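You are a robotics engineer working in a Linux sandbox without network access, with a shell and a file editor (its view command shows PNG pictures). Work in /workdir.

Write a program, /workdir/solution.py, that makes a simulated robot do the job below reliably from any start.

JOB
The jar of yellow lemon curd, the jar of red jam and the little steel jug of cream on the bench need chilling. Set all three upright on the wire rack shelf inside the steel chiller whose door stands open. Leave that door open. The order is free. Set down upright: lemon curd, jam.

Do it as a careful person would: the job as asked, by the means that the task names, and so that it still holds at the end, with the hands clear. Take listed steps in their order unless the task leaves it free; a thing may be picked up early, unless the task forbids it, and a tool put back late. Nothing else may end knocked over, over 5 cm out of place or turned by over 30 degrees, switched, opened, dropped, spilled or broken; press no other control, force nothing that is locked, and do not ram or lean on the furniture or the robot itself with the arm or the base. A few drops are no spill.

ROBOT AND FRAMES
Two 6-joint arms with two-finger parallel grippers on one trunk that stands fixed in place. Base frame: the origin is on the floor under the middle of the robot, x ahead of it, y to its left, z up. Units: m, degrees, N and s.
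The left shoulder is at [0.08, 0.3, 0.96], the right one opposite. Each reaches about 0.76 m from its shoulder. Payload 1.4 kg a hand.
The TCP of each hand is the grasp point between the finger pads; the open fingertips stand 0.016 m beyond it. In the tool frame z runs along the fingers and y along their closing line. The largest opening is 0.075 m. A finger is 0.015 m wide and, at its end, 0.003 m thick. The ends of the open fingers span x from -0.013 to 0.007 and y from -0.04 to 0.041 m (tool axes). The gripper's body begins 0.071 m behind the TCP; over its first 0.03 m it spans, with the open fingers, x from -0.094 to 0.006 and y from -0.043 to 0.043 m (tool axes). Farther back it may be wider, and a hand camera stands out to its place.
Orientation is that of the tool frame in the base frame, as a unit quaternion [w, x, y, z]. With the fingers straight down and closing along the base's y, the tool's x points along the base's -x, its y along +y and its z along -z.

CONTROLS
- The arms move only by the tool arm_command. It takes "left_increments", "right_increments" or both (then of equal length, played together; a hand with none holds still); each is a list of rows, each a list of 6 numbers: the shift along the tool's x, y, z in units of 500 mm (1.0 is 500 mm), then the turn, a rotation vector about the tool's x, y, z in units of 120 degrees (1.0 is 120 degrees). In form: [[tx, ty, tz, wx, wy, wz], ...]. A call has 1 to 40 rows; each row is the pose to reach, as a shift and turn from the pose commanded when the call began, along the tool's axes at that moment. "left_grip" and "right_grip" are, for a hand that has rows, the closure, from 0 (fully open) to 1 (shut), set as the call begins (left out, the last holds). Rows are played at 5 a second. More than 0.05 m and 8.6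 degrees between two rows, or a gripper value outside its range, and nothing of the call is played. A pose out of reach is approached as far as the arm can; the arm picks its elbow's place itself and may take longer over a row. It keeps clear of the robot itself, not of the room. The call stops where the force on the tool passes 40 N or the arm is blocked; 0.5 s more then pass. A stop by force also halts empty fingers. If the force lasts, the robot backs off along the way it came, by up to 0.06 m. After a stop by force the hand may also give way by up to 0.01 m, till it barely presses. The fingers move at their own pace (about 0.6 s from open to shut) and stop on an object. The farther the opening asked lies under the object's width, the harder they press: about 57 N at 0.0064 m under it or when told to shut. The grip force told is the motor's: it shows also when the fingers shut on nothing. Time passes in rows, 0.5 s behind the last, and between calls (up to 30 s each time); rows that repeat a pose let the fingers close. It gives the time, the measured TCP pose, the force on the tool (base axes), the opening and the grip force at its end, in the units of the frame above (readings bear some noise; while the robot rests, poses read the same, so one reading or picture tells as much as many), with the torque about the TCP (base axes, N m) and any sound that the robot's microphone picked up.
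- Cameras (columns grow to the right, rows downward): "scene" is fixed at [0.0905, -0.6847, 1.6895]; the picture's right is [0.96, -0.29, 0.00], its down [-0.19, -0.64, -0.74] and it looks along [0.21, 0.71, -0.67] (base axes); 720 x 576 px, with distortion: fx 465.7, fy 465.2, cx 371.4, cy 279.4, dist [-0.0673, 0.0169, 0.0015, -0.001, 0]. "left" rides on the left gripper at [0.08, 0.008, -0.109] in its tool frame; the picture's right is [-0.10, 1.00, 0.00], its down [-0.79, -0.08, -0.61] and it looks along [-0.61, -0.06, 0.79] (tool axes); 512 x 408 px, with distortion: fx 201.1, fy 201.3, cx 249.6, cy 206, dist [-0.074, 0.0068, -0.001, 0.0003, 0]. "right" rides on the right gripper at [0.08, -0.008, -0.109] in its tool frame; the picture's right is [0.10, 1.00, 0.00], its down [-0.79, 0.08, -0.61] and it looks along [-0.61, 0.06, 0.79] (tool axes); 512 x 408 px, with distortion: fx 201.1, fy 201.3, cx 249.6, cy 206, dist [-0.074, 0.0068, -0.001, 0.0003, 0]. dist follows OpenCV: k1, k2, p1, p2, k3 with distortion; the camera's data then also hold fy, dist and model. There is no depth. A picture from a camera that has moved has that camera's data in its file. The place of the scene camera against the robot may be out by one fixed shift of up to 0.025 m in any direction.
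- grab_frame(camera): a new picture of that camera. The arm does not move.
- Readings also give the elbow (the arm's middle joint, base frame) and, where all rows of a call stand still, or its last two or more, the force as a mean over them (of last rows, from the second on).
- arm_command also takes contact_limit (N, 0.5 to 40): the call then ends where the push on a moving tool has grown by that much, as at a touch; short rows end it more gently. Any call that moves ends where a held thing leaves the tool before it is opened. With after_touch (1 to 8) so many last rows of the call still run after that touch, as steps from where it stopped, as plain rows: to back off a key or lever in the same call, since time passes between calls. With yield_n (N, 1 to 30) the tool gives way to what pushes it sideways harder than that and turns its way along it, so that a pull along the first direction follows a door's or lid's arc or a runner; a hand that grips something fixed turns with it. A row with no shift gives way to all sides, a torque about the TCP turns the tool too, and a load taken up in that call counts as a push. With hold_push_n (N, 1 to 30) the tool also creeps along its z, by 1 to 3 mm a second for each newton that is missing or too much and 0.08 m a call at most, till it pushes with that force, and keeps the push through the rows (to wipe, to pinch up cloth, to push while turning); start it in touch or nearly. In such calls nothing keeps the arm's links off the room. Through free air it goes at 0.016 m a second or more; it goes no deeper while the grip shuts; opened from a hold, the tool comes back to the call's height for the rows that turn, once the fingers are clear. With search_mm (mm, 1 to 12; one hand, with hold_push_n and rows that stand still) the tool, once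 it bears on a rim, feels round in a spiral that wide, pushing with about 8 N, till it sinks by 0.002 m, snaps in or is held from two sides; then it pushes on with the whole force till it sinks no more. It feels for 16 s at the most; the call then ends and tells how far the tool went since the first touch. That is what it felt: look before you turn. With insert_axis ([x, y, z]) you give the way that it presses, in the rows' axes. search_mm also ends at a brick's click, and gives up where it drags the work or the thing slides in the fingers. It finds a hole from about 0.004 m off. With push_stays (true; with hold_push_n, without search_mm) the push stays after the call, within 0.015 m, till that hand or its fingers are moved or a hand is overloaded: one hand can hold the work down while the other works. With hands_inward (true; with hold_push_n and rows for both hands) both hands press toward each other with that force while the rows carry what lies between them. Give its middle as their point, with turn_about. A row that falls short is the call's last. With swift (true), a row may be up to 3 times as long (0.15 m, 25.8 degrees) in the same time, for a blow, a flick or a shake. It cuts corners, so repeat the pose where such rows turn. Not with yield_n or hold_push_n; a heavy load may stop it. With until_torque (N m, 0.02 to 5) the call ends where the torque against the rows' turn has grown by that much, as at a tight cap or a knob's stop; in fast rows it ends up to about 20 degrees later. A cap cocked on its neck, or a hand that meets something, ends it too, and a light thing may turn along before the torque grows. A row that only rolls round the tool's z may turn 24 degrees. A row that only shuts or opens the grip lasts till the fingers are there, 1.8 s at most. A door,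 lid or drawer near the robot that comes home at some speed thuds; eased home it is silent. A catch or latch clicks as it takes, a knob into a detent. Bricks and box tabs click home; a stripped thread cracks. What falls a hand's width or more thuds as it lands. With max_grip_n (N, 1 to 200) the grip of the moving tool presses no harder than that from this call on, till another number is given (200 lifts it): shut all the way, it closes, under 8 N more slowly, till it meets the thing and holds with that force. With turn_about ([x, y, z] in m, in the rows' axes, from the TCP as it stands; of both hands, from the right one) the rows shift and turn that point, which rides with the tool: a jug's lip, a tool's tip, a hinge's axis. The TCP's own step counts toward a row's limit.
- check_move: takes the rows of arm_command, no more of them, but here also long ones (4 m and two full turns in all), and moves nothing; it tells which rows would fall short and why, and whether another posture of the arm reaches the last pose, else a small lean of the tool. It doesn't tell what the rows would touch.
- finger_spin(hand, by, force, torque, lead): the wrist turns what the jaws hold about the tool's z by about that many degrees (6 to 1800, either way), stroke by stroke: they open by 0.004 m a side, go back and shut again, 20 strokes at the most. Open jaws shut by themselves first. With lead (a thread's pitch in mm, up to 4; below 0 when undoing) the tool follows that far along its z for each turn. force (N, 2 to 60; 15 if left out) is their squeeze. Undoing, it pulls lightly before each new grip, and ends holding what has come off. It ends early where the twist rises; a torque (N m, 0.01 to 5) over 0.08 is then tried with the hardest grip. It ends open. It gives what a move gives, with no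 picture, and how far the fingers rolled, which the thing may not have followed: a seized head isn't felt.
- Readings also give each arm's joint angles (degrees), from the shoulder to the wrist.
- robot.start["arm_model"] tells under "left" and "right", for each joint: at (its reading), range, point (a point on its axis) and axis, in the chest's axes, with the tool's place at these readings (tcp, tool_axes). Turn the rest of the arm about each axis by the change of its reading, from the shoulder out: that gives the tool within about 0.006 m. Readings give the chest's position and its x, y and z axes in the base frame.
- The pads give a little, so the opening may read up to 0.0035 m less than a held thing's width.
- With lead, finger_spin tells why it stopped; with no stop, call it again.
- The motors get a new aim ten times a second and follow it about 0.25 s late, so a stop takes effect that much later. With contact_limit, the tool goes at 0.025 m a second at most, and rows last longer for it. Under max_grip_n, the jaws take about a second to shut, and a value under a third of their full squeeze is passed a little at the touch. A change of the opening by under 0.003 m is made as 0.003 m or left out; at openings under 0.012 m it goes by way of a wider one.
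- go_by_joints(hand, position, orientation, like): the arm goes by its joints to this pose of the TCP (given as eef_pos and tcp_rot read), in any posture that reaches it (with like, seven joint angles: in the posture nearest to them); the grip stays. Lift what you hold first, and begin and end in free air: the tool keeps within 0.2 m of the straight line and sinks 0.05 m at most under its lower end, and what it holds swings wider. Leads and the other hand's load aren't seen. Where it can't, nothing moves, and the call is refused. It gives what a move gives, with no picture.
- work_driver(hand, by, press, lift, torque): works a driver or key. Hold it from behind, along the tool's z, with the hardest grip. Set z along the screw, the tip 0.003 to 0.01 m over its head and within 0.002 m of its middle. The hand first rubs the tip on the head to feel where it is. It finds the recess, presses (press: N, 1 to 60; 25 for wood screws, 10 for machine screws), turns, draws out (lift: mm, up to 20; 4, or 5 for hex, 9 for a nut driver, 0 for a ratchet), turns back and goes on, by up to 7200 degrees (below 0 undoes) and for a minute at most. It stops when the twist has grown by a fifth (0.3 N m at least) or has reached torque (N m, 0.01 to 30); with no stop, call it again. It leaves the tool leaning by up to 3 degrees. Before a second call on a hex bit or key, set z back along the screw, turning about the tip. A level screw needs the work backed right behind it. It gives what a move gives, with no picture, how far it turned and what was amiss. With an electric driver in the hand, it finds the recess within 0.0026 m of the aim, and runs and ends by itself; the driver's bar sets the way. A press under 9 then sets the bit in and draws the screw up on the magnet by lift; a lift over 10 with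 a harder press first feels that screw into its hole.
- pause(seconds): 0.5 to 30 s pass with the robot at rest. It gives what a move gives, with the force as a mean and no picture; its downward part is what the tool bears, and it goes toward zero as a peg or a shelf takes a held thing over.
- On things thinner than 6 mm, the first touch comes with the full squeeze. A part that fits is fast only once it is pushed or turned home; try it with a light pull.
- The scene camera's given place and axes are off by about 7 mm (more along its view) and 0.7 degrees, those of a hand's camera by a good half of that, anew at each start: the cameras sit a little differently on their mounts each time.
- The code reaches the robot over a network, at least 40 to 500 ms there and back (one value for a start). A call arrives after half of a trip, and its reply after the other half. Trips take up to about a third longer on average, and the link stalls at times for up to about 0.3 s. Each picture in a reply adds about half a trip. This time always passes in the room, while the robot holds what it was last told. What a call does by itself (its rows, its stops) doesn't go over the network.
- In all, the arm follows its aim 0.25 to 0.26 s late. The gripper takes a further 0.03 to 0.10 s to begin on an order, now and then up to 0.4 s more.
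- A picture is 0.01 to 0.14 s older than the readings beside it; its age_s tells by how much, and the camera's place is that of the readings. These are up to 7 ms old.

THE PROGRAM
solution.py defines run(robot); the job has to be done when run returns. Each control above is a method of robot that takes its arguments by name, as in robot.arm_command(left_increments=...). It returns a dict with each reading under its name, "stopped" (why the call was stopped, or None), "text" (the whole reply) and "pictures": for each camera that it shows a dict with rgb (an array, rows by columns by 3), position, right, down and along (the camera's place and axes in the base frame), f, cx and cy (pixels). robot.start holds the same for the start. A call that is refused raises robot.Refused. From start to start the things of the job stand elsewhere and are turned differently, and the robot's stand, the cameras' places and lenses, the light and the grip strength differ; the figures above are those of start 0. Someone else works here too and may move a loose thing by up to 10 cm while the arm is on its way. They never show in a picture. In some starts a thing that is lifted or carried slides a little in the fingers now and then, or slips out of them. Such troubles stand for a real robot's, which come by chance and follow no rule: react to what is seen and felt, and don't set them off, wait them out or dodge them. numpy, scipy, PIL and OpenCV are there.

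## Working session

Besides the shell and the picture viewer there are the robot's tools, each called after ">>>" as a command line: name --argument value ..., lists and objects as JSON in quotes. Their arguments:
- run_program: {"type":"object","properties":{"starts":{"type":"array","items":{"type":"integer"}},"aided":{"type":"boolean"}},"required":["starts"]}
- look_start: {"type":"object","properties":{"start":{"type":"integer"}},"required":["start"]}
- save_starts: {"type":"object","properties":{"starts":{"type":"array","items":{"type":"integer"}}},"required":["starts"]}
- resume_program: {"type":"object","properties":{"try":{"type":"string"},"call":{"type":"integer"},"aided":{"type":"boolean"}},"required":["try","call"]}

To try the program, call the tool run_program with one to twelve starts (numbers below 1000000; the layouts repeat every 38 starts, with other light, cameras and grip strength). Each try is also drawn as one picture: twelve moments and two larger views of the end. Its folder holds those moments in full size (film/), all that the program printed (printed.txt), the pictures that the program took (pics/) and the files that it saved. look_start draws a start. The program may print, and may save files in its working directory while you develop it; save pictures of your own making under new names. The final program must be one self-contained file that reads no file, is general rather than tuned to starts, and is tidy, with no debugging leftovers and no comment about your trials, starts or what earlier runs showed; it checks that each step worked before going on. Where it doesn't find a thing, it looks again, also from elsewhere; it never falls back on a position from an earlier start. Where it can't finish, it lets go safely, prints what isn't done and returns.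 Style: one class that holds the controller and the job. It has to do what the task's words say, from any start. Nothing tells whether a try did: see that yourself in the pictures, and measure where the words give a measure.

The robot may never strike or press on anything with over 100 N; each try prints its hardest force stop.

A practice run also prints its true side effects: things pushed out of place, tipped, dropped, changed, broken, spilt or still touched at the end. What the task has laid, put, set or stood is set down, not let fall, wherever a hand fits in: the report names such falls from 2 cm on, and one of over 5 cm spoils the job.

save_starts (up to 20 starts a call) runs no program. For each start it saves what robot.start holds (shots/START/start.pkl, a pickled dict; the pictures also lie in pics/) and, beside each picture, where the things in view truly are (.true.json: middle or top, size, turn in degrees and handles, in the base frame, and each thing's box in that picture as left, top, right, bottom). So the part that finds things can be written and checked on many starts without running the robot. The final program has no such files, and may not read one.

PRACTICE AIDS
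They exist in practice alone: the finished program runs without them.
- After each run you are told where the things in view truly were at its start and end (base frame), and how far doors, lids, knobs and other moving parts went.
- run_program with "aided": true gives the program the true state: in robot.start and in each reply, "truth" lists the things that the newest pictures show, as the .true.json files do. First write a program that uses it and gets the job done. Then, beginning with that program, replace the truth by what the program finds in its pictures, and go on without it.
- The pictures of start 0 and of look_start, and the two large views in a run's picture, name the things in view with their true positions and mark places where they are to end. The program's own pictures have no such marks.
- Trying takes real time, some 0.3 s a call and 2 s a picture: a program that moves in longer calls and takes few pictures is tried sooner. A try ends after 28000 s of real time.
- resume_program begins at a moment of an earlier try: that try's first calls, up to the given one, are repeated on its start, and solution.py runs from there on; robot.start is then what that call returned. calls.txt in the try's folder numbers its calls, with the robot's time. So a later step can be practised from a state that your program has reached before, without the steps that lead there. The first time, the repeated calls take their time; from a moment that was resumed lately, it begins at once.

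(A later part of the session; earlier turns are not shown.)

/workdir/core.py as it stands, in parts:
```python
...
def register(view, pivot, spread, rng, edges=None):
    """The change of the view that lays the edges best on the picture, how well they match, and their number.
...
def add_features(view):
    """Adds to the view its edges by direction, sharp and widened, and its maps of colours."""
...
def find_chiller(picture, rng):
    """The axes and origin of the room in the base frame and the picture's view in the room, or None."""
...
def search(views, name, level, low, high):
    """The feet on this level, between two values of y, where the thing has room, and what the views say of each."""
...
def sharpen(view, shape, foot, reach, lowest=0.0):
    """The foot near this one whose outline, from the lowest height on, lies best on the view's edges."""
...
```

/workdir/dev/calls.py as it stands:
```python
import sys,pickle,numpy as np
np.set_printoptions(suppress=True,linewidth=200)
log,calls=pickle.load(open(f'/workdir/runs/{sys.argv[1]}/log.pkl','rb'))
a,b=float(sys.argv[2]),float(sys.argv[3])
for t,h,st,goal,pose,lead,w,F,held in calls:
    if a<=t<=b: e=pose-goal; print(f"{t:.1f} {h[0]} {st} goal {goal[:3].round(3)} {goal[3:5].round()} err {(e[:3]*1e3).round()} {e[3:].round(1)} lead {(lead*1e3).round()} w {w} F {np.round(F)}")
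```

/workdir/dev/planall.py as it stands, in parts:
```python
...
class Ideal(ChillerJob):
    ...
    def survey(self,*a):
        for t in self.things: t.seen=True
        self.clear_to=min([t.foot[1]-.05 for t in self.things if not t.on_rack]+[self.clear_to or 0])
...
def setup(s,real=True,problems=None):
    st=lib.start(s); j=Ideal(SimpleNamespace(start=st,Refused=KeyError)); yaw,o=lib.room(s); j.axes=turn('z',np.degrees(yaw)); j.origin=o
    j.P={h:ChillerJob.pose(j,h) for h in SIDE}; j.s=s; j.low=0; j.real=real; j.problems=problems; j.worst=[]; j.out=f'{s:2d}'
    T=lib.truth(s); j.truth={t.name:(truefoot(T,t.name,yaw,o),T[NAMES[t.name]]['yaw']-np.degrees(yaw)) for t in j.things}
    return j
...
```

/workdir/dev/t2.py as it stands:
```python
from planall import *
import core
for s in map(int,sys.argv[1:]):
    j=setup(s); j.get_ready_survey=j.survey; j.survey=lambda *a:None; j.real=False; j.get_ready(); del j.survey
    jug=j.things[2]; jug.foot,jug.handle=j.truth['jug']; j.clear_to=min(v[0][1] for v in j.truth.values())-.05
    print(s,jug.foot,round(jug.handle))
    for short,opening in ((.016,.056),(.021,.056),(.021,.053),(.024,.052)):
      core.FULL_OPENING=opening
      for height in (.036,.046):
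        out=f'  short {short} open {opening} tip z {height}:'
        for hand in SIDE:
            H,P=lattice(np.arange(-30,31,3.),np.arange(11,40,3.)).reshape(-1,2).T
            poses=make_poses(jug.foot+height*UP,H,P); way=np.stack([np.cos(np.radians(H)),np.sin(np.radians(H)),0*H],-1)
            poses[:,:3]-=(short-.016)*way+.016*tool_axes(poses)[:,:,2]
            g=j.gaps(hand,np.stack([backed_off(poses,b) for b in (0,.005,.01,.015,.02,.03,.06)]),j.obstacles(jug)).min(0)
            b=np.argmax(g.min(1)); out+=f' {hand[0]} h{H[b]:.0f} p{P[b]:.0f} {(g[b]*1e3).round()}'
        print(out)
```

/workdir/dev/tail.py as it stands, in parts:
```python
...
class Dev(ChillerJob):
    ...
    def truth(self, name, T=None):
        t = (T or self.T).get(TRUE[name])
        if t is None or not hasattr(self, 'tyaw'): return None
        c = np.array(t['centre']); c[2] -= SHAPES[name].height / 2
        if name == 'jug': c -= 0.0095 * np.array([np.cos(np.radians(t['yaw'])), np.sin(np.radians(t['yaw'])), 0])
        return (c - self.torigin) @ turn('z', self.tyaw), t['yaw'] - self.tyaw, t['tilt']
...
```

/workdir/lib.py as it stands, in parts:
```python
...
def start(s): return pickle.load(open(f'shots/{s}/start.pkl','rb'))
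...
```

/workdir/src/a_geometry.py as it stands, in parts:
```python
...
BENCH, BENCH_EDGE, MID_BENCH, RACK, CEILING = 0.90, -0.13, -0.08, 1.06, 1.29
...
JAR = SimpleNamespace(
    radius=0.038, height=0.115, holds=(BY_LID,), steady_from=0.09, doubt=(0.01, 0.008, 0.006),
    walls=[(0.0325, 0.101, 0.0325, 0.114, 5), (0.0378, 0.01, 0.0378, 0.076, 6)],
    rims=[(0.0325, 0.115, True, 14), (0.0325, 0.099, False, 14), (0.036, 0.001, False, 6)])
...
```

>>> run_program --starts '[77,86,87,88,90,91,92,93,94,95,96,97]' --aided true

```text
start 77: the program ran to its end; ended at 356 s after 263 calls; force stops 0; side effects: none; picture: runs/043_start77/film.png
truly, at the start (base frame, m): little milk jug middle [0.508, -0.013, 0.93], turned 41.0 degrees; lemon curd jar middle [0.51, 0.17, 0.957], turned 59.0 degrees; strawberry jam jar middle [0.544, -0.117, 0.957], turned 165.0 degrees; small dough roll tray middle [0.5, -0.293, 0.906], turned -90.0 degrees; left dough roll middle [0.5, -0.243, 0.92], turned 90.0 degrees; spare lids drawer middle [0.624, 0.33, 0.711], slid to 0.0 (shut 0.0, open 0.42); blast chiller door middle [0.296, 0.569, 1.105], turned to 90.0 degrees (shut 0.0, open 100.0); dough prover door middle [0.598, -0.251, 1.106], turned to 0.0 degrees (shut 0.0, open 100.0); water jug middle [0.536, -0.597, 0.965], turned -130.0 degrees; prover water dish middle [0.69, -0.34, 0.968], turned 90.0 degrees; bulk cupboard left door middle [0.478, -0.208, 0.501], turned to 0.0 degrees (shut 0.0, open 100.0)
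truly, at the end (base frame, m): little milk jug middle [0.664, 0.344, 1.09], turned 22.0 degrees; lemon curd jar middle [0.653, 0.211, 1.117], turned 59.0 degrees; strawberry jam jar middle [0.657, 0.467, 1.117], turned 164.0 degrees; blast chiller door middle [0.296, 0.569, 1.105], turned to 90.0 degrees (shut 0.0, open 100.0); left dough roll middle [0.5, -0.243, 0.92], turned 90.0 degrees; small dough roll tray middle [0.5, -0.293, 0.906], turned -90.0 degrees; right dough roll middle [0.5, -0.343, 0.92], turned 90.0 degrees; dough prover door middle [0.598, -0.251, 1.106], turned to 0.0 degrees (shut 0.0, open 100.0); blast chiller switch middle [0.575, 0.17, 1.346], turned to 0.0 degrees (shut 0.0, open 24.0)
truly, parts that move: spare lids drawer slides from 0 (shut) to 420 (open) mm: 0 at the start, 0 to 0 on the way, 0 at the end; blast chiller door turns from 0 (shut) to 100 (open) degrees: 90 at the start, 90 to 90 on the way, 90 at the end; dough prover door turns from 0 (shut) to 100 (open) degrees: 0 at the start, 0 to 0 on the way, 0 at the end; bulk cupboard left door turns from 0 (shut) to 100 (open) degrees: 0 at the start, 0 to 0 on the way, 0 at the end; blast chiller switch turns from 0 (shut) to 24 (open) degrees: 0 at the start, 0 to 0 on the way, 0 at the end; dough prover switch turns from 0 (shut) to 24 (open) degrees: 0 at the start, 0 to 0 on the way, 0 at the end; mint leaves drawer slides from 0 (shut) to 115 (open) mm: 0 at the start, 0 to 0 on the way, 0 at the end
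133 MOVED strawberry jam jar (-22 21 0) tilt 0 approach
133 close jam (25 -20 1)  
Trouble: the jam is no longer where it was.
354 END cpu 67

start 86: the program did not end by itself; ended at 23 s after 16 calls; force stops 0; side effects: none; picture: runs/043_start86/film.png
truly, at the start (base frame, m): little milk jug middle [0.467, 0.035, 0.93], turned -34.0 degrees; lemon curd jar middle [0.479, 0.175, 0.957], turned -44.0 degrees; strawberry jam jar middle [0.437, -0.198, 0.957], turned -82.0 degrees; left dough roll middle [0.45, -0.32, 0.92], turned 90.0 degrees; small dough roll tray middle [0.45, -0.37, 0.906], turned -90.0 degrees; right dough roll middle [0.45, -0.42, 0.92], turned 90.0 degrees; blast chiller door middle [0.246, 0.519, 1.105], turned to 90.0 degrees (shut 0.0, open 100.0); spare lids drawer middle [0.574, 0.28, 0.711], slid to 0.0 (shut 0.0, open 0.42); dough prover door middle [0.548, -0.301, 1.106], turned to 0.0 degrees (shut 0.0, open 100.0); prover water dish middle [0.64, -0.39, 0.968], turned 90.0 degrees; water jug middle [0.486, -0.647, 0.965], turned -130.0 degrees; bulk cupboard left door middle [0.428, -0.258, 0.501], turned to 0.0 degrees (shut 0.0, open 100.0)
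truly, at the end (base frame, m): little milk jug middle [0.467, 0.035, 0.93], turned -34.0 degrees; blast chiller shelf top [0.7, 0.29, 1.06], turned 90.0 degrees; lemon curd jar middle [0.479, 0.175, 0.957], turned -44.0 degrees; strawberry jam jar middle [0.437, -0.198, 0.957], turned -82.0 degrees; blast chiller door middle [0.246, 0.519, 1.105], turned to 90.0 degrees (shut 0.0, open 100.0); left dough roll middle [0.45, -0.32, 0.92], turned 90.0 degrees; small dough roll tray middle [0.45, -0.37, 0.906], turned -90.0 degrees; dough prover door middle [0.548, -0.301, 1.106], turned to 0.0 degrees (shut 0.0, open 100.0); right dough roll middle [0.45, -0.42, 0.92], turned 90.0 degrees; blast chiller switch middle [0.525, 0.12, 1.346], turned to 0.0 degrees (shut 0.0, open 24.0)
truly, parts that move: blast chiller door turns from 0 (shut) to 100 (open) degrees: 90 at the start, 90 to 90 on the way, 90 at the end; spare lids drawer slides from 0 (shut) to 420 (open) mm: 0 at the start, 0 to 0 on the way, 0 at the end; dough prover door turns from 0 (shut) to 100 (open) degrees: 0 at the start, 0 to 0 on the way, 0 at the end; bulk cupboard left door turns from 0 (shut) to 100 (open) degrees: 0 at the start, 0 to 0 on the way, 0 at the end; blast chiller switch turns from 0 (shut) to 24 (open) degrees: 0 at the start, 0 to 0 on the way, 0 at the end; dough prover switch turns from 0 (shut) to 24 (open) degrees: 0 at the start, 0 to 0 on the way, 0 at the end

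start 87: the program ran to its end; ended at 264 s after 225 calls; force stops 0; side effects: none; picture: runs/043_start87/film.png
truly, at the start (base frame, m): little milk jug middle [0.509, 0.092, 0.93], turned -90.0 degrees; lemon curd jar middle [0.542, 0.329, 0.957], turned -2.0 degrees; strawberry jam jar middle [0.503, -0.011, 0.957], turned -139.0 degrees; right dough roll middle [0.5, -0.242, 0.92], turned 90.0 degrees; small dough roll tray middle [0.5, -0.192, 0.906], turned -90.0 degrees; left dough roll middle [0.5, -0.142, 0.92], turned 90.0 degrees; blast chiller door middle [0.296, 0.569, 1.105], turned to 90.0 degrees (shut 0.0, open 100.0); spare lids drawer middle [0.624, 0.33, 0.711], slid to 0.0 (shut 0.0, open 0.42); dough prover door middle [0.598, -0.251, 1.106], turned to 0.0 degrees (shut 0.0, open 100.0); water jug middle [0.536, -0.597, 0.965], turned -130.0 degrees; prover water dish middle [0.69, -0.34, 0.968], turned 90.0 degrees; bulk cupboard left door middle [0.478, -0.208, 0.501], turned to 0.0 degrees (shut 0.0, open 100.0)
truly, at the end (base frame, m): little milk jug middle [0.643, 0.334, 1.09], turned -153.0 degrees; lemon curd jar middle [0.653, 0.467, 1.117], turned -8.0 degrees; strawberry jam jar middle [0.653, 0.212, 1.117], turned -139.0 degrees; blast chiller door middle [0.296, 0.569, 1.105], turned to 90.0 degrees (shut 0.0, open 100.0); right dough roll middle [0.5, -0.242, 0.92], turned 90.0 degrees; small dough roll tray middle [0.5, -0.192, 0.906], turned -90.0 degrees; left dough roll middle [0.5, -0.142, 0.92], turned 90.0 degrees; dough prover door middle [0.598, -0.251, 1.106], turned to 0.0 degrees (shut 0.0, open 100.0); blast chiller switch middle [0.575, 0.17, 1.346], turned to 0.0 degrees (shut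 0.0, open 24.0)
truly, parts that move: blast chiller door turns from 0 (shut) to 100 (open) degrees: 90 at the start, 90 to 90 on the way, 90 at the end; spare lids drawer slides from 0 (shut) to 420 (open) mm: 0 at the start, 0 to 0 on the way, 0 at the end; dough prover door turns from 0 (shut) to 100 (open) degrees: 0 at the start, 0 to 0 on the way, 0 at the end; bulk cupboard left door turns from 0 (shut) to 100 (open) degrees: 0 at the start, 0 to 0 on the way, 0 at the end; blast chiller switch turns from 0 (shut) to 24 (open) degrees: 0 at the start, 0 to 0 on the way, 0 at the end; dough prover switch turns from 0 (shut) to 24 (open) degrees: 0 at the start, 0 to 0 on the way, 0 at the end; mint leaves drawer slides from 0 (shut) to 115 (open) mm: 0 at the start, 0 to 0 on the way, 0 at the end
263 END cpu 54

start 88: the program ran to its end; ended at 262 s after 227 calls; force stops 0; side effects: none; picture: runs/043_start88/film.png
truly, at the start (base frame, m): little milk jug middle [0.521, 0.29, 0.93], turned 96.0 degrees; blast chiller shelf top [0.75, 0.44, 1.06], turned 90.0 degrees; lemon curd jar middle [0.538, 0.41, 0.957], turned -18.0 degrees; strawberry jam jar middle [0.526, 0.123, 0.957], turned 114.0 degrees; right dough roll middle [0.5, -0.133, 0.92], turned 90.0 degrees; small dough roll tray middle [0.5, -0.083, 0.906], turned -90.0 degrees; water jug middle [0.536, -0.497, 0.965], turned -130.0 degrees; left dough roll middle [0.5, -0.033, 0.92], turned 90.0 degrees; blast chiller door middle [0.296, 0.669, 1.105], turned to 90.0 degrees (shut 0.0, open 100.0); prover water dish middle [0.69, -0.24, 0.968], turned 90.0 degrees; dough prover door middle [0.598, -0.151, 1.106], turned to 0.0 degrees (shut 0.0, open 100.0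); nutmeg pot middle [0.582, -0.372, 0.567], turned -86.0 degrees; bulk cupboard left door middle [0.478, -0.108, 0.501], turned to 0.0 degrees (shut 0.0, open 100.0)
truly, at the end (base frame, m): little milk jug middle [0.647, 0.444, 1.09], turned 151.0 degrees; blast chiller shelf top [0.75, 0.44, 1.06], turned 90.0 degrees; lemon curd jar middle [0.651, 0.566, 1.117], turned -24.0 degrees; strawberry jam jar middle [0.658, 0.317, 1.117], turned 114.0 degrees; right dough roll middle [0.5, -0.133, 0.92], turned 90.0 degrees; small dough roll tray middle [0.5, -0.083, 0.906], turned -90.0 degrees; dough prover door middle [0.598, -0.151, 1.106], turned to 0.0 degrees (shut 0.0, open 100.0); blast chiller door middle [0.296, 0.669, 1.105], turned to 90.0 degrees (shut 0.0, open 100.0); left dough roll middle [0.5, -0.033, 0.92], turned 90.0 degrees; water jug middle [0.536, -0.497, 0.965], turned -130.0 degrees; blast chiller switch middle [0.575, 0.27, 1.346], turned to 0.0 degrees (shut 0.0, open 24.0)
truly, parts that move: blast chiller door turns from 0 (shut) to 100 (open) degrees: 90 at the start, 90 to 90 on the way, 90 at the end; dough prover door turns from 0 (shut) to 100 (open) degrees: 0 at the start, 0 to 0 on the way, 0 at the end; bulk cupboard left door turns from 0 (shut) to 100 (open) degrees: 0 at the start, 0 to 0 on the way, 0 at the end; blast chiller switch turns from 0 (shut) to 24 (open) degrees: 0 at the start, 0 to 0 on the way, 0 at the end; spare lids drawer slides from 0 (shut) to 420 (open) mm: 0 at the start, 0 to 0 on the way, 0 at the end; mint leaves drawer slides from 0 (shut) to 115 (open) mm: 0 at the start, 0 to 0 on the way, 0 at the end
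261 END cpu 53

start 90: the program ran to its end; ended at 374 s after 274 calls; force stops 0; side effects: none; picture: runs/043_start90/film.png
truly, at the start (base frame, m): little milk jug middle [0.536, -0.025, 0.93], turned -86.0 degrees; blast chiller shelf top [0.75, 0.34, 1.06], turned 90.0 degrees; lemon curd jar middle [0.521, 0.218, 0.957], turned 109.0 degrees; strawberry jam jar middle [0.512, -0.13, 0.957], turned -25.0 degrees; small dough roll tray middle [0.5, -0.299, 0.906], turned -90.0 degrees; right dough roll middle [0.5, -0.349, 0.92], turned 90.0 degrees; left dough roll middle [0.5, -0.249, 0.92], turned 90.0 degrees; blast chiller door middle [0.296, 0.569, 1.105], turned to 90.0 degrees (shut 0.0, open 100.0); spare lids drawer middle [0.624, 0.33, 0.711], slid to 0.0 (shut 0.0, open 0.42); dough prover door middle [0.598, -0.251, 1.106], turned to 0.0 degrees (shut 0.0, open 100.0); water jug middle [0.536, -0.597, 0.965], turned -130.0 degrees; prover water dish middle [0.69, -0.34, 0.968], turned 90.0 degrees; bulk cupboard left door middle [0.478, -0.208, 0.501], turned to 0.0 degrees (shut 0.0, open 100.0)
truly, at the end (base frame, m): little milk jug middle [0.652, 0.335, 1.09], turned -157.0 degrees; blast chiller shelf top [0.75, 0.34, 1.06], turned 90.0 degrees; lemon curd jar middle [0.659, 0.467, 1.117], turned 113.0 degrees; strawberry jam jar middle [0.653, 0.214, 1.117], turned -25.0 degrees; blast chiller door middle [0.296, 0.569, 1.105], turned to 90.0 degrees (shut 0.0, open 100.0); left dough roll middle [0.5, -0.249, 0.92], turned 90.0 degrees; small dough roll tray middle [0.5, -0.299, 0.906], turned -90.0 degrees; right dough roll middle [0.5, -0.349, 0.92], turned 90.0 degrees; dough prover door middle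 [0.598, -0.251, 1.106], turned to 0.0 degrees (shut 0.0, open 100.0); blast chiller switch middle [0.575, 0.17, 1.346], turned to 0.0 degrees (shut 0.0, open 24.0)
truly, parts that move: blast chiller door turns from 0 (shut) to 100 (open) degrees: 90 at the start, 90 to 90 on the way, 90 at the end; spare lids drawer slides from 0 (shut) to 420 (open) mm: 0 at the start, 0 to 0 on the way, 0 at the end; dough prover door turns from 0 (shut) to 100 (open) degrees: 0 at the start, 0 to 0 on the way, 0 at the end; bulk cupboard left door turns from 0 (shut) to 100 (open) degrees: 0 at the start, 0 to 0 on the way, 0 at the end; blast chiller switch turns from 0 (shut) to 24 (open) degrees: 0 at the start, 0 to 0 on the way, 0 at the end; mint leaves drawer slides from 0 (shut) to 115 (open) mm: 0 at the start, 0 to 0 on the way, 0 at the end; dough prover switch turns from 0 (shut) to 24 (open) degrees: 0 at the start, 0 to 0 on the way, 0 at the end
222 PLAN jug l 0.45 (-49 -353) h-30 p17 -> rack (0) h0
255 TEXT pick 3 (left hand): the held thing left the tool;  (-54 -353 964) []
Trouble: the jug slipped out of the fingers.
263 MOVED little milk jug (-1 28 0) tilt 0 survey
372 END cpu 71

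start 91: the program ran to its end; ended at 468 s after 303 calls; force stops 0; side effects: none; picture: runs/043_start91/film.png
truly, at the start (base frame, m): little milk jug middle [0.435, -0.19, 0.93], turned 153.0 degrees; blast chiller shelf top [0.7, 0.19, 1.06], turned 90.0 degrees; lemon curd jar middle [0.483, -0.057, 0.957], turned -131.0 degrees; strawberry jam jar middle [0.445, -0.345, 0.957], turned 1.0 degrees; left dough roll middle [0.45, -0.445, 0.92], turned 90.0 degrees; small dough roll tray middle [0.45, -0.495, 0.906], turned -90.0 degrees; blast chiller door middle [0.246, 0.419, 1.105], turned to 90.0 degrees (shut 0.0, open 100.0); right dough roll middle [0.45, -0.545, 0.92], turned 90.0 degrees; spare lids drawer middle [0.574, 0.18, 0.711], slid to 0.0 (shut 0.0, open 0.42); dough prover door middle [0.548, -0.401, 1.106], turned to 0.0 degrees (shut 0.0, open 100.0); prover water dish middle [0.64, -0.49, 0.968], turned 90.0 degrees; bulk cupboard left door middle [0.428, -0.358, 0.501], turned to 0.0 degrees (shut 0.0, open 100.0)
truly, at the end (base frame, m): little milk jug middle [0.593, 0.187, 1.09], turned 173.0 degrees; blast chiller shelf top [0.7, 0.19, 1.06], turned 90.0 degrees; lemon curd jar middle [0.603, 0.315, 1.117], turned -132.0 degrees; strawberry jam jar middle [0.607, 0.068, 1.117], turned 12.0 degrees; blast chiller door middle [0.246, 0.419, 1.105], turned to 90.0 degrees (shut 0.0, open 100.0); left dough roll middle [0.45, -0.445, 0.92], turned 90.0 degrees; dough prover door middle [0.548, -0.401, 1.106], turned to 0.0 degrees (shut 0.0, open 100.0); small dough roll tray middle [0.45, -0.495, 0.906], turned -90.0 degrees; right dough roll middle [0.45, -0.545, 0.92], turned 90.0 degrees; mint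 leaves drawer middle [0.178, 0.389, 1.462], slid to 0.0 (shut 0.0, open 0.115)
truly, parts that move: blast chiller door turns from 0 (shut) to 100 (open) degrees: 90 at the start, 90 to 90 on the way, 90 at the end; spare lids drawer slides from 0 (shut) to 420 (open) mm: 0 at the start, 0 to 0 on the way, 0 at the end; dough prover door turns from 0 (shut) to 100 (open) degrees: 0 at the start, 0 to 0 on the way, 0 at the end; bulk cupboard left door turns from 0 (shut) to 100 (open) degrees: 0 at the start, 0 to 0 on the way, 0 at the end; mint leaves drawer slides from 0 (shut) to 115 (open) mm: 0 at the start, 0 to 0 on the way, 0 at the end; blast chiller switch turns from 0 (shut) to 24 (open) degrees: 0 at the start, 0 to 0 on the way, 0 at the end; silver pearls drawer slides from 0 (shut) to 115 (open) mm: 0 at the start, 0 to 0 on the way, 0 at the end; dough prover switch turns from 0 (shut) to 24 (open) degrees: 0 at the start, 0 to 0 on the way, 0 at the end
105 sag lemon curd (7) ('(0 -2 11)', 7)
196 TEXT pick hand): the held thing left the tool; the comm (-84 -534 1025) []
Trouble: the jam slipped out of the fingers.
201 MOVED strawberry jam jar (8 -1 0) tilt 0 survey
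201 survey jam LOST
466 END cpu 72

start 92: the program ran to its end; ended at 305 s after 242 calls; force stops 0; side effects: little jug tipped; spilled 38 ml or g; little jug was dropped, not set down; something was spilt; picture: runs/043_start92/film.png
truly, at the start (base frame, m): little milk jug middle [0.508, 0.285, 0.93], turned -78.0 degrees; blast chiller shelf top [0.75, 0.44, 1.06], turned 90.0 degrees; lemon curd jar middle [0.515, 0.483, 0.957], turned 148.0 degrees; strawberry jam jar middle [0.514, 0.182, 0.957], turned 3.0 degrees; water jug middle [0.536, -0.497, 0.965], turned -130.0 degrees; right dough roll middle [0.5, -0.039, 0.92], turned 90.0 degrees; left dough roll middle [0.5, 0.061, 0.92], turned 90.0 degrees; prover water dish middle [0.69, -0.24, 0.968], turned 90.0 degrees; small dough roll tray middle [0.5, 0.011, 0.906], turned -90.0 degrees; dough prover door middle [0.598, -0.151, 1.106], turned to 0.0 degrees (shut 0.0, open 100.0); nutmeg pot middle [0.582, -0.372, 0.567], turned -86.0 degrees; spare lids drawer middle [0.624, 0.43, 0.711], slid to 0.0 (shut 0.0, open 0.42); blast chiller door middle [0.296, 0.669, 1.105], turned to 90.0 degrees (shut 0.0, open 100.0); bulk cupboard left door middle [0.478, -0.108, 0.501], turned to 0.0 degrees (shut 0.0, open 100.0)
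truly, at the end (base frame, m): little milk jug middle [0.522, 0.541, 0.92], turned -24.0 degrees; blast chiller shelf top [0.75, 0.44, 1.06], turned 90.0 degrees; lemon curd jar middle [0.649, 0.566, 1.117], turned 158.0 degrees; strawberry jam jar middle [0.649, 0.316, 1.117], turned 6.0 degrees; left dough roll middle [0.5, 0.061, 0.92], turned 90.0 degrees; dough prover door middle [0.598, -0.151, 1.106], turned to 0.0 degrees (shut 0.0, open 100.0); right dough roll middle [0.5, -0.039, 0.92], turned 90.0 degrees; blast chiller door middle [0.296, 0.669, 1.105], turned to 90.0 degrees (shut 0.0, open 100.0); water jug middle [0.536, -0.497, 0.965], turned -130.0 degrees; small dough roll tray middle [0.5, 0.011, 0.906], turned -90.0 degrees; blast chiller switch middle [0.575, 0.27, 1.346], turned to 0.0 degrees (shut 0.0, open 24.0)
truly, parts that move: dough prover door turns from 0 (shut) to 100 (open) degrees: 0 at the start, 0 to 0 on the way, 0 at the end; spare lids drawer slides from 0 (shut) to 420 (open) mm: 0 at the start, 0 to 0 on the way, 0 at the end; blast chiller door turns from 0 (shut) to 100 (open) degrees: 90 at the start, 90 to 90 on the way, 90 at the end; bulk cupboard left door turns from 0 (shut) to 100 (open) degrees: 0 at the start, 0 to 0 on the way, 0 at the end; blast chiller switch turns from 0 (shut) to 24 (open) degrees: 0 at the start, 0 to 0 on the way, 0 at the end; mint leaves drawer slides from 0 (shut) to 115 (open) mm: 0 at the start, 0 to 0 on the way, 0 at the end; silver pearls drawer slides from 0 (shut) to 115 (open) mm: 0 at the start, 0 to 0 on the way, 0 at the end
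70 TEXT put and): the held thing left the tool; the comma (-71 89 1083) []
Trouble: the lemon curd slipped out of the fingers.
74 MOVED lemon curd jar (-4 72 0) tilt 0 survey
263 TEXT put 4 (left hand): the held thing left the tool;  (-69 -20 1093) ['heard: thudd']
Trouble: the jug slipped out of the fingers.
267 MOVED little milk jug (14 256 -10) tilt 95 survey
267 survey jug (166 -375 10) handle -144 tilt 95
282 survey jug LOST
293 survey jug (98 94 170)  tilt 95
304 survey jug (98 94 170)  tilt 95
304 END cpu 85

start 93: the program did not end by itself; ended at 27 s after 17 calls; force stops 0; side effects: none; picture: runs/043_start93/film.png
truly, at the start (base frame, m): little milk jug middle [0.442, 0.082, 0.93], turned -17.0 degrees; blast chiller shelf top [0.65, 0.44, 1.06], turned 90.0 degrees; lemon curd jar middle [0.441, 0.194, 0.957], turned -146.0 degrees; strawberry jam jar middle [0.449, -0.035, 0.957], turned -126.0 degrees; right dough roll middle [0.4, -0.281, 0.92], turned 90.0 degrees; small dough roll tray middle [0.4, -0.231, 0.906], turned -90.0 degrees; water jug middle [0.436, -0.497, 0.965], turned -130.0 degrees; left dough roll middle [0.4, -0.181, 0.92], turned 90.0 degrees; spare lids drawer middle [0.524, 0.43, 0.711], slid to 0.0 (shut 0.0, open 0.42); prover water dish middle [0.59, -0.24, 0.968], turned 90.0 degrees; dough prover door middle [0.498, -0.151, 1.106], turned to 0.0 degrees (shut 0.0, open 100.0); bulk cupboard right door middle [0.378, -0.552, 0.501], turned to 0.0 degrees (shut 0.0, open 100.0); blast chiller door middle [0.196, 0.669, 1.105], turned to 90.0 degrees (shut 0.0, open 100.0)
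truly, at the end (base frame, m): little milk jug middle [0.442, 0.082, 0.93], turned -17.0 degrees; blast chiller shelf top [0.65, 0.44, 1.06], turned 90.0 degrees; lemon curd jar middle [0.441, 0.194, 0.957], turned -146.0 degrees; strawberry jam jar middle [0.449, -0.035, 0.957], turned -126.0 degrees; right dough roll middle [0.4, -0.281, 0.92], turned 90.0 degrees; left dough roll middle [0.4, -0.181, 0.92], turned 90.0 degrees; small dough roll tray middle [0.4, -0.231, 0.906], turned -90.0 degrees; dough prover door middle [0.498, -0.151, 1.106], turned to 0.0 degrees (shut 0.0, open 100.0); water jug middle [0.436, -0.497, 0.965], turned -130.0 degrees; blast chiller switch middle [0.475, 0.27, 1.346], turned to 0.0 degrees (shut 0.0, open 24.0); prover water dish middle [0.59, -0.24, 0.968], turned 90.0 degrees; dough prover switch middle [0.505, -0.31, 1.346], turned to 0.0 degrees (shut 0.0, open 24.0); blast chiller door middle [0.196, 0.669, 1.105], turned to 90.0 degrees (shut 0.0, open 100.0)
truly, parts that move: spare lids drawer slides from 0 (shut) to 420 (open) mm: 0 at the start, 0 to 0 on the way, 0 at the end; dough prover door turns from 0 (shut) to 100 (open) degrees: 0 at the start, 0 to 0 on the way, 0 at the end; bulk cupboard right door turns from 0 (shut) to 100 (open) degrees: 0 at the start, 0 to 0 on the way, 0 at the end; blast chiller door turns from 0 (shut) to 100 (open) degrees: 90 at the start, 90 to 90 on the way, 90 at the end; blast chiller switch turns from 0 (shut) to 24 (open) degrees: 0 at the start, 0 to 0 on the way, 0 at the end; dough prover switch turns from 0 (shut) to 24 (open) degrees: 0 at the start, 0 to 0 on the way, 0 at the end

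start 94: the program ran to its end; ended at 249 s after 212 calls; force stops 0; side effects: none; picture: runs/043_start94/film.png
truly, at the start (base frame, m): little milk jug middle [0.456, 0.166, 0.93], turned -61.0 degrees; blast chiller shelf top [0.7, 0.29, 1.06], turned 90.0 degrees; lemon curd jar middle [0.474, 0.289, 0.957], turned -31.0 degrees; strawberry jam jar middle [0.433, 0.057, 0.957], turned 175.0 degrees; right dough roll middle [0.45, -0.18, 0.92], turned 90.0 degrees; small dough roll tray middle [0.45, -0.13, 0.906], turned -90.0 degrees; left dough roll middle [0.45, -0.08, 0.92], turned 90.0 degrees; blast chiller door middle [0.246, 0.519, 1.105], turned to 90.0 degrees (shut 0.0, open 100.0); spare lids drawer middle [0.574, 0.28, 0.711], slid to 0.0 (shut 0.0, open 0.42); dough prover door middle [0.548, -0.301, 1.106], turned to 0.0 degrees (shut 0.0, open 100.0); prover water dish middle [0.64, -0.39, 0.968], turned 90.0 degrees; water jug middle [0.486, -0.647, 0.965], turned -130.0 degrees; bulk cupboard left door middle [0.428, -0.258, 0.501], turned to 0.0 degrees (shut 0.0, open 100.0)
truly, at the end (base frame, m): little milk jug middle [0.614, 0.282, 1.09], turned -22.0 degrees; lemon curd jar middle [0.606, 0.415, 1.117], turned -31.0 degrees; strawberry jam jar middle [0.603, 0.162, 1.117], turned 174.0 degrees; blast chiller door middle [0.246, 0.519, 1.105], turned to 90.0 degrees (shut 0.0, open 100.0); right dough roll middle [0.45, -0.18, 0.92], turned 90.0 degrees; small dough roll tray middle [0.45, -0.13, 0.906], turned -90.0 degrees; dough prover door middle [0.548, -0.301, 1.106], turned to 0.0 degrees (shut 0.0, open 100.0); left dough roll middle [0.45, -0.08, 0.92], turned 90.0 degrees; blast chiller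 switch middle [0.525, 0.12, 1.346], turned to 0.0 degrees (shut 0.0, open 24.0); prover water dish middle [0.64, -0.39, 0.968], turned 90.0 degrees; mint leaves drawer middle [0.178, 0.489, 1.462], slid to 0.0 (shut 0.0, open 0.115)
truly, parts that move: blast chiller door turns from 0 (shut) to 100 (open) degrees: 90 at the start, 90 to 90 on the way, 90 at the end; spare lids drawer slides from 0 (shut) to 420 (open) mm: 0 at the start, 0 to 0 on the way, 0 at the end; dough prover door turns from 0 (shut) to 100 (open) degrees: 0 at the start, 0 to 0 on the way, 0 at the end; bulk cupboard left door turns from 0 (shut) to 100 (open) degrees: 0 at the start, 0 to 0 on the way, 0 at the end; blast chiller switch turns from 0 (shut) to 24 (open) degrees: 0 at the start, 0 to 0 on the way, 0 at the end; mint leaves drawer slides from 0 (shut) to 115 (open) mm: 0 at the start, 0 to 0 on the way, 0 at the end
248 END cpu 54

start 95: the program ran to its end; ended at 323 s after 229 calls; force stops 0; side effects: little jug tipped; spilled 38 ml or g; something was spilt; picture: runs/043_start95/film.png
truly, at the start (base frame, m): little milk jug middle [0.491, 0.218, 0.93], turned 99.0 degrees; blast chiller shelf top [0.75, 0.34, 1.06], turned 90.0 degrees; lemon curd jar middle [0.501, 0.367, 0.957], turned 147.0 degrees; strawberry jam jar middle [0.495, 0.074, 0.957], turned 92.0 degrees; right dough roll middle [0.5, -0.161, 0.92], turned 90.0 degrees; small dough roll tray middle [0.5, -0.111, 0.906], turned -90.0 degrees; left dough roll middle [0.5, -0.061, 0.92], turned 90.0 degrees; dough prover door middle [0.598, -0.251, 1.106], turned to 0.0 degrees (shut 0.0, open 100.0); prover water dish middle [0.69, -0.34, 0.968], turned 90.0 degrees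; water jug middle [0.536, -0.597, 0.965], turned -130.0 degrees; blast chiller door middle [0.296, 0.569, 1.105], turned to 90.0 degrees (shut 0.0, open 100.0); spare lids drawer middle [0.624, 0.33, 0.711], slid to 0.0 (shut 0.0, open 0.42); bulk cupboard left door middle [0.478, -0.208, 0.501], turned to 0.0 degrees (shut 0.0, open 100.0); paprika pot middle [0.58, -0.052, 0.567], turned -91.0 degrees
truly, at the end (base frame, m): little milk jug middle [0.527, 0.254, 0.92], turned 56.0 degrees; blast chiller shelf top [0.75, 0.34, 1.06], turned 90.0 degrees; lemon curd jar middle [0.649, 0.466, 1.117], turned 150.0 degrees; strawberry jam jar middle [0.651, 0.213, 1.117], turned 91.0 degrees; blast chiller door middle [0.296, 0.569, 1.105], turned to 90.0 degrees (shut 0.0, open 100.0); right dough roll middle [0.5, -0.161, 0.92], turned 90.0 degrees; small dough roll tray middle [0.5, -0.111, 0.906], turned -90.0 degrees; dough prover door middle [0.598, -0.251, 1.106], turned to 0.0 degrees (shut 0.0, open 100.0); left dough roll middle [0.5, -0.061, 0.92], turned 90.0 degrees; blast chiller switch middle [0.575, 0.17, 1.346], turned to 0.0 degrees (shut 0.0, open 24.0)
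truly, parts that move: dough prover door turns from 0 (shut) to 100 (open) degrees: 0 at the start, 0 to 0 on the way, 0 at the end; blast chiller door turns from 0 (shut) to 100 (open) degrees: 90 at the start, 90 to 90 on the way, 90 at the end; spare lids drawer slides from 0 (shut) to 420 (open) mm: 0 at the start, 0 to 0 on the way, 0 at the end; bulk cupboard left door turns from 0 (shut) to 100 (open) degrees: 0 at the start, 0 to 0 on the way, 0 at the end; blast chiller switch turns from 0 (shut) to 24 (open) degrees: 0 at the start, 0 to 0 on the way, 0 at the end; dough prover switch turns from 0 (shut) to 24 (open) degrees: 0 at the start, 0 to 0 on the way, 0 at the end; mint leaves drawer slides from 0 (shut) to 115 (open) mm: 0 at the start, 0 to 0 on the way, 0 at the end
227 TEXT put 4 (left hand): the held thing left the tool;  (-71 -90 1000) []
Trouble: the jug slipped out of the fingers.
235 MOVED little milk jug (36 36 -10) tilt 95 survey
235 survey jug LOST
248 survey jug LOST
260 survey jug LOST
276 survey jug LOST
292 survey jug LOST
309 survey jug LOST
321 survey jug LOST
Not done: the jug has not been seen to stand on the rack.
321 END cpu 95

start 96: the program ran to its end; ended at 329 s after 245 calls; force stops 0; side effects: none; picture: runs/043_start96/film.png
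truly, at the start (base frame, m): little milk jug middle [0.466, -0.146, 0.93], turned 169.0 degrees; blast chiller shelf top [0.7, 0.19, 1.06], turned 90.0 degrees; lemon curd jar middle [0.475, 0.037, 0.957], turned 109.0 degrees; strawberry jam jar middle [0.497, -0.267, 0.957], turned -36.0 degrees; left dough roll middle [0.45, -0.399, 0.92], turned 90.0 degrees; small dough roll tray middle [0.45, -0.449, 0.906], turned -90.0 degrees; right dough roll middle [0.45, -0.499, 0.92], turned 90.0 degrees; blast chiller door middle [0.246, 0.419, 1.105], turned to 90.0 degrees (shut 0.0, open 100.0); spare lids drawer middle [0.574, 0.18, 0.711], slid to 0.0 (shut 0.0, open 0.42); dough prover door middle [0.548, -0.401, 1.106], turned to 0.0 degrees (shut 0.0, open 100.0); prover water dish middle [0.64, -0.49, 0.968], turned 90.0 degrees; bulk cupboard left door middle [0.428, -0.358, 0.501], turned to 0.0 degrees (shut 0.0, open 100.0)
truly, at the end (base frame, m): little milk jug middle [0.597, 0.314, 1.09], turned 178.0 degrees; lemon curd jar middle [0.603, 0.187, 1.117], turned 100.0 degrees; strawberry jam jar middle [0.608, 0.067, 1.117], turned -29.0 degrees; blast chiller door middle [0.246, 0.419, 1.105], turned to 90.0 degrees (shut 0.0, open 100.0); left dough roll middle [0.45, -0.399, 0.92], turned 90.0 degrees; small dough roll tray middle [0.45, -0.449, 0.906], turned -90.0 degrees; dough prover door middle [0.548, -0.401, 1.106], turned to 0.0 degrees (shut 0.0, open 100.0); right dough roll middle [0.45, -0.499, 0.92], turned 90.0 degrees; mint leaves drawer middle [0.178, 0.389, 1.462], slid to 0.0 (shut 0.0, open 0.115)
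truly, parts that move: blast chiller door turns from 0 (shut) to 100 (open) degrees: 90 at the start, 90 to 90 on the way, 90 at the end; spare lids drawer slides from 0 (shut) to 420 (open) mm: 0 at the start, 0 to 0 on the way, 0 at the end; dough prover door turns from 0 (shut) to 100 (open) degrees: 0 at the start, 0 to 0 on the way, 0 at the end; bulk cupboard left door turns from 0 (shut) to 100 (open) degrees: 0 at the start, 0 to 0 on the way, 0 at the end; mint leaves drawer slides from 0 (shut) to 115 (open) mm: 0 at the start, 0 to 0 on the way, 0 at the end; blast chiller switch turns from 0 (shut) to 24 (open) degrees: 0 at the start, 0 to 0 on the way, 0 at the end; dough prover switch turns from 0 (shut) to 24 (open) degrees: 0 at the start, 0 to 0 on the way, 0 at the end
327 END cpu 56

start 97: the program ran to its end; ended at 335 s after 291 calls; force stops 0; side effects: none; picture: runs/043_start97/film.png
truly, at the start (base frame, m): little milk jug middle [0.197, 0.512, 0.93], turned 61.0 degrees; blast chiller shelf top [0.219, 0.841, 1.06], turned 135.0 degrees; lemon curd jar middle [0.024, 0.684, 0.957], turned -154.0 degrees; strawberry jam jar middle [0.312, 0.462, 0.957], turned -112.0 degrees; left dough roll middle [0.364, 0.343, 0.92], turned 135.0 degrees; blast chiller switch middle [0.216, 0.598, 1.346], turned to 0.0 degrees (shut 0.0, open 24.0); spare lids drawer middle [0.137, 0.746, 0.711], slid to 0.0 (shut 0.0, open 0.42); blast chiller door middle [-0.264, 0.682, 1.105], turned to 90.0 degrees (shut 0.0, open 100.0); small dough roll tray middle [0.4, 0.308, 0.906], turned -45.0 degrees; right dough roll middle [0.435, 0.272, 0.92], turned 135.0 degrees
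truly, at the end (base frame, m): little milk jug middle [0.159, 0.782, 1.09], turned 44.0 degrees; blast chiller shelf top [0.219, 0.841, 1.06], turned 135.0 degrees; lemon curd jar middle [0.058, 0.865, 1.117], turned -163.0 degrees; strawberry jam jar middle [0.247, 0.69, 1.117], turned -127.0 degrees; left dough roll middle [0.364, 0.343, 0.92], turned 135.0 degrees; small dough roll tray middle [0.4, 0.308, 0.906], turned -45.0 degrees; blast chiller switch middle [0.216, 0.598, 1.346], turned to 0.0 degrees (shut 0.0, open 24.0); right dough roll middle [0.435, 0.272, 0.92], turned 135.0 degrees; dough prover door middle [0.53, 0.316, 1.106], turned to 0.0 degrees (shut 0.0, open 100.0)
truly, parts that move: blast chiller switch turns from 0 (shut) to 24 (open) degrees: 0 at the start, 0 to 0 on the way, 0 at the end; spare lids drawer slides from 0 (shut) to 420 (open) mm: 0 at the start, 0 to 0 on the way, 0 at the end; blast chiller door turns from 0 (shut) to 100 (open) degrees: 90 at the start, 90 to 90 on the way, 90 at the end; dough prover door turns from 0 (shut) to 100 (open) degrees: 0 at the start, 0 to 0 on the way, 0 at the end; mint leaves drawer slides from 0 (shut) to 115 (open) mm: 0 at the start, 0 to 0 on the way, 0 at the end
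46 MOVED lemon curd jar (25 -91 0) tilt 0 survey
202 PLAN jug l 0.30 (-96 -225) h42 p45 -> RELAY (-81) h18
259 MOVED little milk jug (6 9 -35) tilt 0 survey
334 END cpu 77
```

```bash
cd /workdir && ls runs/043_start86; tail -20 runs/043_start86/printed.txt; tail -5 runs/043_start86/log.txt; tail -20 runs/043_start93/printed.txt;  tail -5 runs/043_start93/log.txt; tail -3 runs/043_start86/calls.txt | cut -c1-300
```

```text
calls.txt
film
film.png
pics
printed.txt
solution.py
14 21.7 s grab_frame
15 22.3 s grab_frame
16 23.1 s grab_frametail: cannot open 'runs/043_start86/log.txt' for reading: No such file or directory
tail: cannot open 'runs/043_start93/log.txt' for reading: No such file or directory
```

```bash
cd /workdir && cat /sys/fs/cgroup/memory.events /sys/fs/cgroup/memory.max /sys/fs/cgroup/memory.peak 2>&1; dmesg 2>&1 | tail -5; free -m; ls -la --time-style=full-iso runs/043_start*/printed.txt runs/043_start*/solution.py | awk '{print $7,$9}'; tail -4 runs/043_start93/calls.txt
```

```text
cat: /sys/fs/cgroup/memory.events: No such file or directory
cat: /sys/fs/cgroup/memory.max: No such file or directory
cat: /sys/fs/cgroup/memory.peak: No such file or directory
bash: line 154: dmesg: command not found
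               total        used        free      shared  buff/cache   available
Mem:            3984         348        3475          13         384        3636
Swap:              0           0           0
05:50:49.365244876 runs/043_start77/printed.txt
05:39:52.963390411 runs/043_start77/solution.py
05:40:36.645272393 runs/043_start86/printed.txt
05:40:36.286495408 runs/043_start86/solution.py
05:48:42.997250551 runs/043_start87/printed.txt
05:39:58.927065307 runs/043_start87/solution.py
05:48:59.865249794 runs/043_start88/printed.txt
05:40:34.877119333 runs/043_start88/solution.py
05:51:20.241243490 runs/043_start90/printed.txt
05:39:54.593097915 runs/043_start90/solution.py
05:53:18.685238171 runs/043_start91/printed.txt
05:40:40.446847780 runs/043_start91/solution.py
05:51:17.673243605 runs/043_start92/printed.txt
05:40:35.024483877 runs/043_start92/solution.py
05:39:54.261274296 runs/043_start93/printed.txt
05:39:53.922191889 runs/043_start93/solution.py
05:47:49.069252973 runs/043_start94/printed.txt
05:39:24.831801749 runs/043_start94/solution.py
05:51:13.685243784 runs/043_start95/printed.txt
05:39:21.841304576 runs/043_start95/solution.py
05:49:44.217247802 runs/043_start96/printed.txt
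05:39:20.897331563 runs/043_start96/solution.py
05:51:17.021243634 runs/043_start97/printed.txt
05:39:21.611909428 runs/043_start97/solution.py
14 24.8 s arm_command
15 25.2 s grab_frame
16 26.0 s grab_frame
17 26.8 s grab_frame
```

```bash
cd /workdir/dev && cat > mem.py <<'E'
import sys,resource,tracemalloc,time; sys.path.insert(0,'/workdir')
from planall import *
def rss(): return resource.getrusage(resource.RUSAGE_SELF).ru_maxrss//1024
print('imports',rss())
st=lib.start(1); rng=np.random.default_rng(0)
def m(name,f):
    tracemalloc.start(); t=time.process_time(); r=f(); print(name,'peak MB',tracemalloc.get_traced_memory()[1]>>20,'rss',rss(),f'{time.process_time()-t:.1f}s'); tracemalloc.stop(); return r
found=m('chiller',lambda:find_chiller(st['pictures']['scene'],rng)); v=found[2]
m('features',lambda:add_features(v))
m('register',lambda:register(v,np.zeros(3),np.full(6,.01),rng))
m('search',lambda:search([v],'jam',BENCH,-.9,.2))
m('search',lambda:search([v],'jug',BENCH,-.9,.2))
m('sharpen',lambda:sharpen(v,JAR,np.array([-.05,-.2,.9]),JAR.doubt))
j=setup(35); j.get_ready_survey=j.survey; j.survey=lambda *a:None; m('ready',j.get_ready); del j.survey
for t in j.things: t.foot,t.handle=j.truth[t.name]
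j.survey(); m('plan',j.plan); m('advance',j.advance); m('advance',j.advance); m('advance',j.advance)
E
python mem.py; cd ..; grep -n "slipped" -B12 runs/043_start92/log.txt | tail -30 | cut -c1-220; python dev/calls.py 043_start92 235 264; python dev/calls.py 043_start95 212 228
```

```text
imports 92
236.3 l approach goal [-0.142 -0.085  0.948] [-42.  17.] err [ 0. -0.  1.] [-0.3 -0.6  0.1] lead [ 2. -2.  2.] w 0.0749 F [-2.  1.  3.]
239.8 l approach goal [-0.131 -0.098  0.944] [-43.  17.] err [ 0. -1.  1.] [-0.5 -0.1 -0.1] lead [ 3. -1.  2.] w 0.0749 F [-0.  1.  2.]
241.0 l approach goal [-0.118 -0.108  0.938] [-42.  17.] err [ 0.  0. -0.] [-0.  -0.1 -0.1] lead [ 4. -1.  1.] w 0.0749 F [0. 1. 4.]
242.6 l approach goal [-0.11  -0.114  0.938] [-42.  17.] err [-2. -2. -3.] [ 0.2  0.5 -0.8] lead [ 4. -1.  2.] w 0.0749 F [-4. -0.  1.]
243.7 l approach goal [-0.102 -0.122  0.938] [-42.  17.] err [-0.  1.  1.] [0.  0.2 0. ] lead [0. 1. 1.] w 0.0749 F [-5. -2.  1.]
245.6 l approach goal [-0.09  -0.131  0.938] [-42.  17.] err [-1. -1. -2.] [-0.2  0.2 -0.3] lead [1. 1. 2.] w 0.0749 F [-4. -1. -0.]
246.8 l approach goal [-0.078 -0.142  0.938] [-42.  17.] err [-0.  1. -2.] [0.  0.2 0.2] lead [-0.  2.  2.] w 0.0749 F [-4. -1.  1.]
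251.2 l pick goal [-0.078 -0.142  0.953] [-42.  17.] err [ -3.   0. -12.] [ 0.4  1.1 -1.6] lead [ 1. -0.  1.] w 0.0486 F [ 0. -0. -4.]
252.2 l pick goal [-0.078 -0.142  0.953] [-42.  17.] err [-1. -0. -4.] [ 0.3  0.6 -0.7] lead [-11.   1.  -1.] w 0.0475 F [-2. -1. -4.]
253.2 l pick goal [-0.078 -0.142  0.963] [-42.  17.] err [1. 0. 1.] [ 0.2 -0.1  0.3] lead [-15.   2.  -1.] w 0.0475 F [-0. -1. -4.]
255.6 l put goal [-0.076 -0.121  0.986] [-36.  17.] err [-0. -3.  0.] [-0.8 -0.   0.2] lead [-14.   1.  -1.] w 0.0475 F [-2. -1. -4.]
257.0 l put goal [-0.075 -0.101  1.007] [-30.  16.] err [ 0. -0. -1.] [-0.2  0.3 -0. ] lead [-13.   3.  -2.] w 0.0475 F [ 0. -1. -4.]
258.4 l put goal [-0.074 -0.081  1.028] [-24.  16.] err [-0.  0. -1.] [-0.5  0.   0.4] lead [-15.   4.  -3.] w 0.0475 F [-0. -1. -3.]
259.8 l put goal [-0.072 -0.061  1.05 ] [-18.  15.] err [ 0.  1. -1.] [ 0.5  0.  -0.1] lead [-15.   4.  -3.] w 0.0475 F [ 1. -1. -4.]
261.2 l put goal [-0.071 -0.04   1.071] [-12.  15.] err [ 0. -1. -1.] [-0.1  0.1  0.2] lead [-16.   2.  -4.] w 0.0475 F [-2. -2. -5.]
263.2 l put goal [-0.069 -0.02   1.093] [-6. 14.] err [ 2.  0. 11.] [-0.3 -1.4  1. ] lead [-17.   3.  -5.] w 0.0295 F [ 2.  0. -1.]
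212.1 l approach goal [-0.114 -0.101  0.937] [-48.  17.] err [ 0. -0.  1.] [-0.   0.3  0.1] lead [-3.  3.  1.] w 0.0749 F [-5. -0.  0.]
214.0 l approach goal [-0.103 -0.112  0.937] [-48.  17.] err [-1.  0.  1.] [-0.2 -0.2  0.1] lead [-2.  3.  2.] w 0.0749 F [-4.  1.  0.]
215.4 l approach goal [-0.093 -0.125  0.937] [-48.  17.] err [ 1.  1. -1.] [0.2 0.1 0. ] lead [-1.  3.  3.] w 0.0749 F [-5.  2. -1.]
220.5 l pick goal [-0.093 -0.125  0.952] [-48.  17.] err [ -3.   0. -13.] [ 0.3  1.4 -1.8] lead [-0.  1.  2.] w 0.046 F [-0. -0. -4.]
221.6 l pick goal [-0.093 -0.125  0.952] [-48.  17.] err [-1.  0. -2.] [ 0.1  0.6 -0.4] lead [-13.   3.   0.] w 0.046 F [ 2. -0. -3.]
222.7 l pick goal [-0.093 -0.125  0.962] [-48.  17.] err [1. 0. 0.] [ 0.  -0.1  0.6] lead [-15.   3.   0.] w 0.046 F [ 1. -0. -4.]
225.0 l put goal [-0.08  -0.109  0.984] [-43.  16.] err [-0. -2. -0.] [-0.4 -0.  -0.3] lead [-15.   2.  -0.] w 0.046 F [ 2. -0. -3.]
227.3 l put goal [-0.071 -0.09   1.   ] [-37.  16.] err [3. 0. 8.] [-0.4 -0.9  1.1] lead [-15.   4.  -2.] w 0.0258 F [-4. -2. -1.]Traceback (most recent call last):
  File "/workdir/dev/mem.py", line 5, in <module>
    st=lib.start(1); rng=np.random.default_rng(0)
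  File "/workdir/lib.py", line 7, in start
    def start(s): return pickle.load(open(f'shots/{s}/start.pkl','rb'))
                                     ~~~~^^^^^^^^^^^^^^^^^^^^^^^^^^^^^
FileNotFoundError: [Errno 2] No such file or directory: 'shots/1/start.pkl'
```

```bash
cd /workdir && PYTHONPATH=dev python dev/mem.py; grep -H -E "slipped" runs/0[234]*/printed.txt | cut -c1-120; for r in runs/029* runs/042* runs/043*; do echo -n "$r lifts: "; grep -c "grip 0.0 " $r/log.txt 2>/dev/null || echo; done
```

```text
runs/022_start1/printed.txt:Starting over: the jam slipped out of the fingers.
runs/022_start1/printed.txt:Starting over: the jam slipped out of the fingers.
runs/022_start1/printed.txt:Starting over: the jug slipped out of the fingers.
runs/022_start1/printed.txt:Starting over: the jam slipped out of the fingers.
runs/022_start4/printed.txt:Starting over: the lemon curd slipped out of the fingers.
runs/022_start4/printed.txt:Starting over: the lemon curd slipped out of the fingers.
runs/024_start1/printed.txt:trouble the jam slipped out of the fingers
runs/029_start79/printed.txt:Trouble: the jug slipped out of the fingers.
runs/042_start103/printed.txt:Trouble: the jug slipped out of the fingers.
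runs/042_start103/printed.txt:Trouble: the jug slipped out of the fingers.
runs/042_start103/printed.txt:Trouble: the jug slipped out of the fingers.
runs/042_start103/printed.txt:Trouble: the jug slipped out of the fingers.
runs/042_start103/printed.txt:Trouble: the jug slipped out of the fingers.
runs/042_start113/printed.txt:Trouble: the jug slipped out of the fingers.
runs/042_start113/printed.txt:Trouble: the jug slipped out of the fingers.
runs/042_start82/printed.txt:Trouble: the jam slipped out of the fingers.
runs/042_start82/printed.txt:Trouble: the jam slipped out of the fingers.
runs/043_start90/printed.txt:Trouble: the jug slipped out of the fingers.
runs/043_start91/printed.txt:Trouble: the jam slipped out of the fingers.
runs/043_start92/printed.txt:Trouble: the lemon curd slipped out of the fingers.
runs/043_start92/printed.txt:Trouble: the jug slipped out of the fingers.
runs/043_start95/printed.txt:Trouble: the jug slipped out of the fingers.
runs/029_start76 lifts: 3
runs/029_start78 lifts: 4
runs/029_start79 lifts: 17
runs/029_start80 lifts: 3
runs/029_start81 lifts: 4
runs/029_start83 lifts: 3
runs/029_start84 lifts: 5
runs/029_start85 lifts: 4
runs/042_start103 lifts: 12
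runs/042_start109 lifts: 3
runs/042_start113 lifts: 9
runs/042_start82 lifts: 5
runs/043_start77 lifts: 3
runs/043_start86 lifts: 
runs/043_start87 lifts: 3
runs/043_start88 lifts: 3
runs/043_start90 lifts: 4
runs/043_start91 lifts: 4
runs/043_start92 lifts: 4
runs/043_start93 lifts: 
runs/043_start94 lifts: 3
runs/043_start95 lifts: 3
runs/043_start96 lifts: 3
runs/043_start97 lifts: 4Traceback (most recent call last):
  File "/workdir/dev/mem.py", line 2, in <module>
    from planall import *
  File "/workdir/dev/planall.py", line 2, in <module>
    from core import *
  File "/workdir/core.py", line 10, in <module>
    import cv2
ModuleNotFoundError: No module named 'cv2'
```

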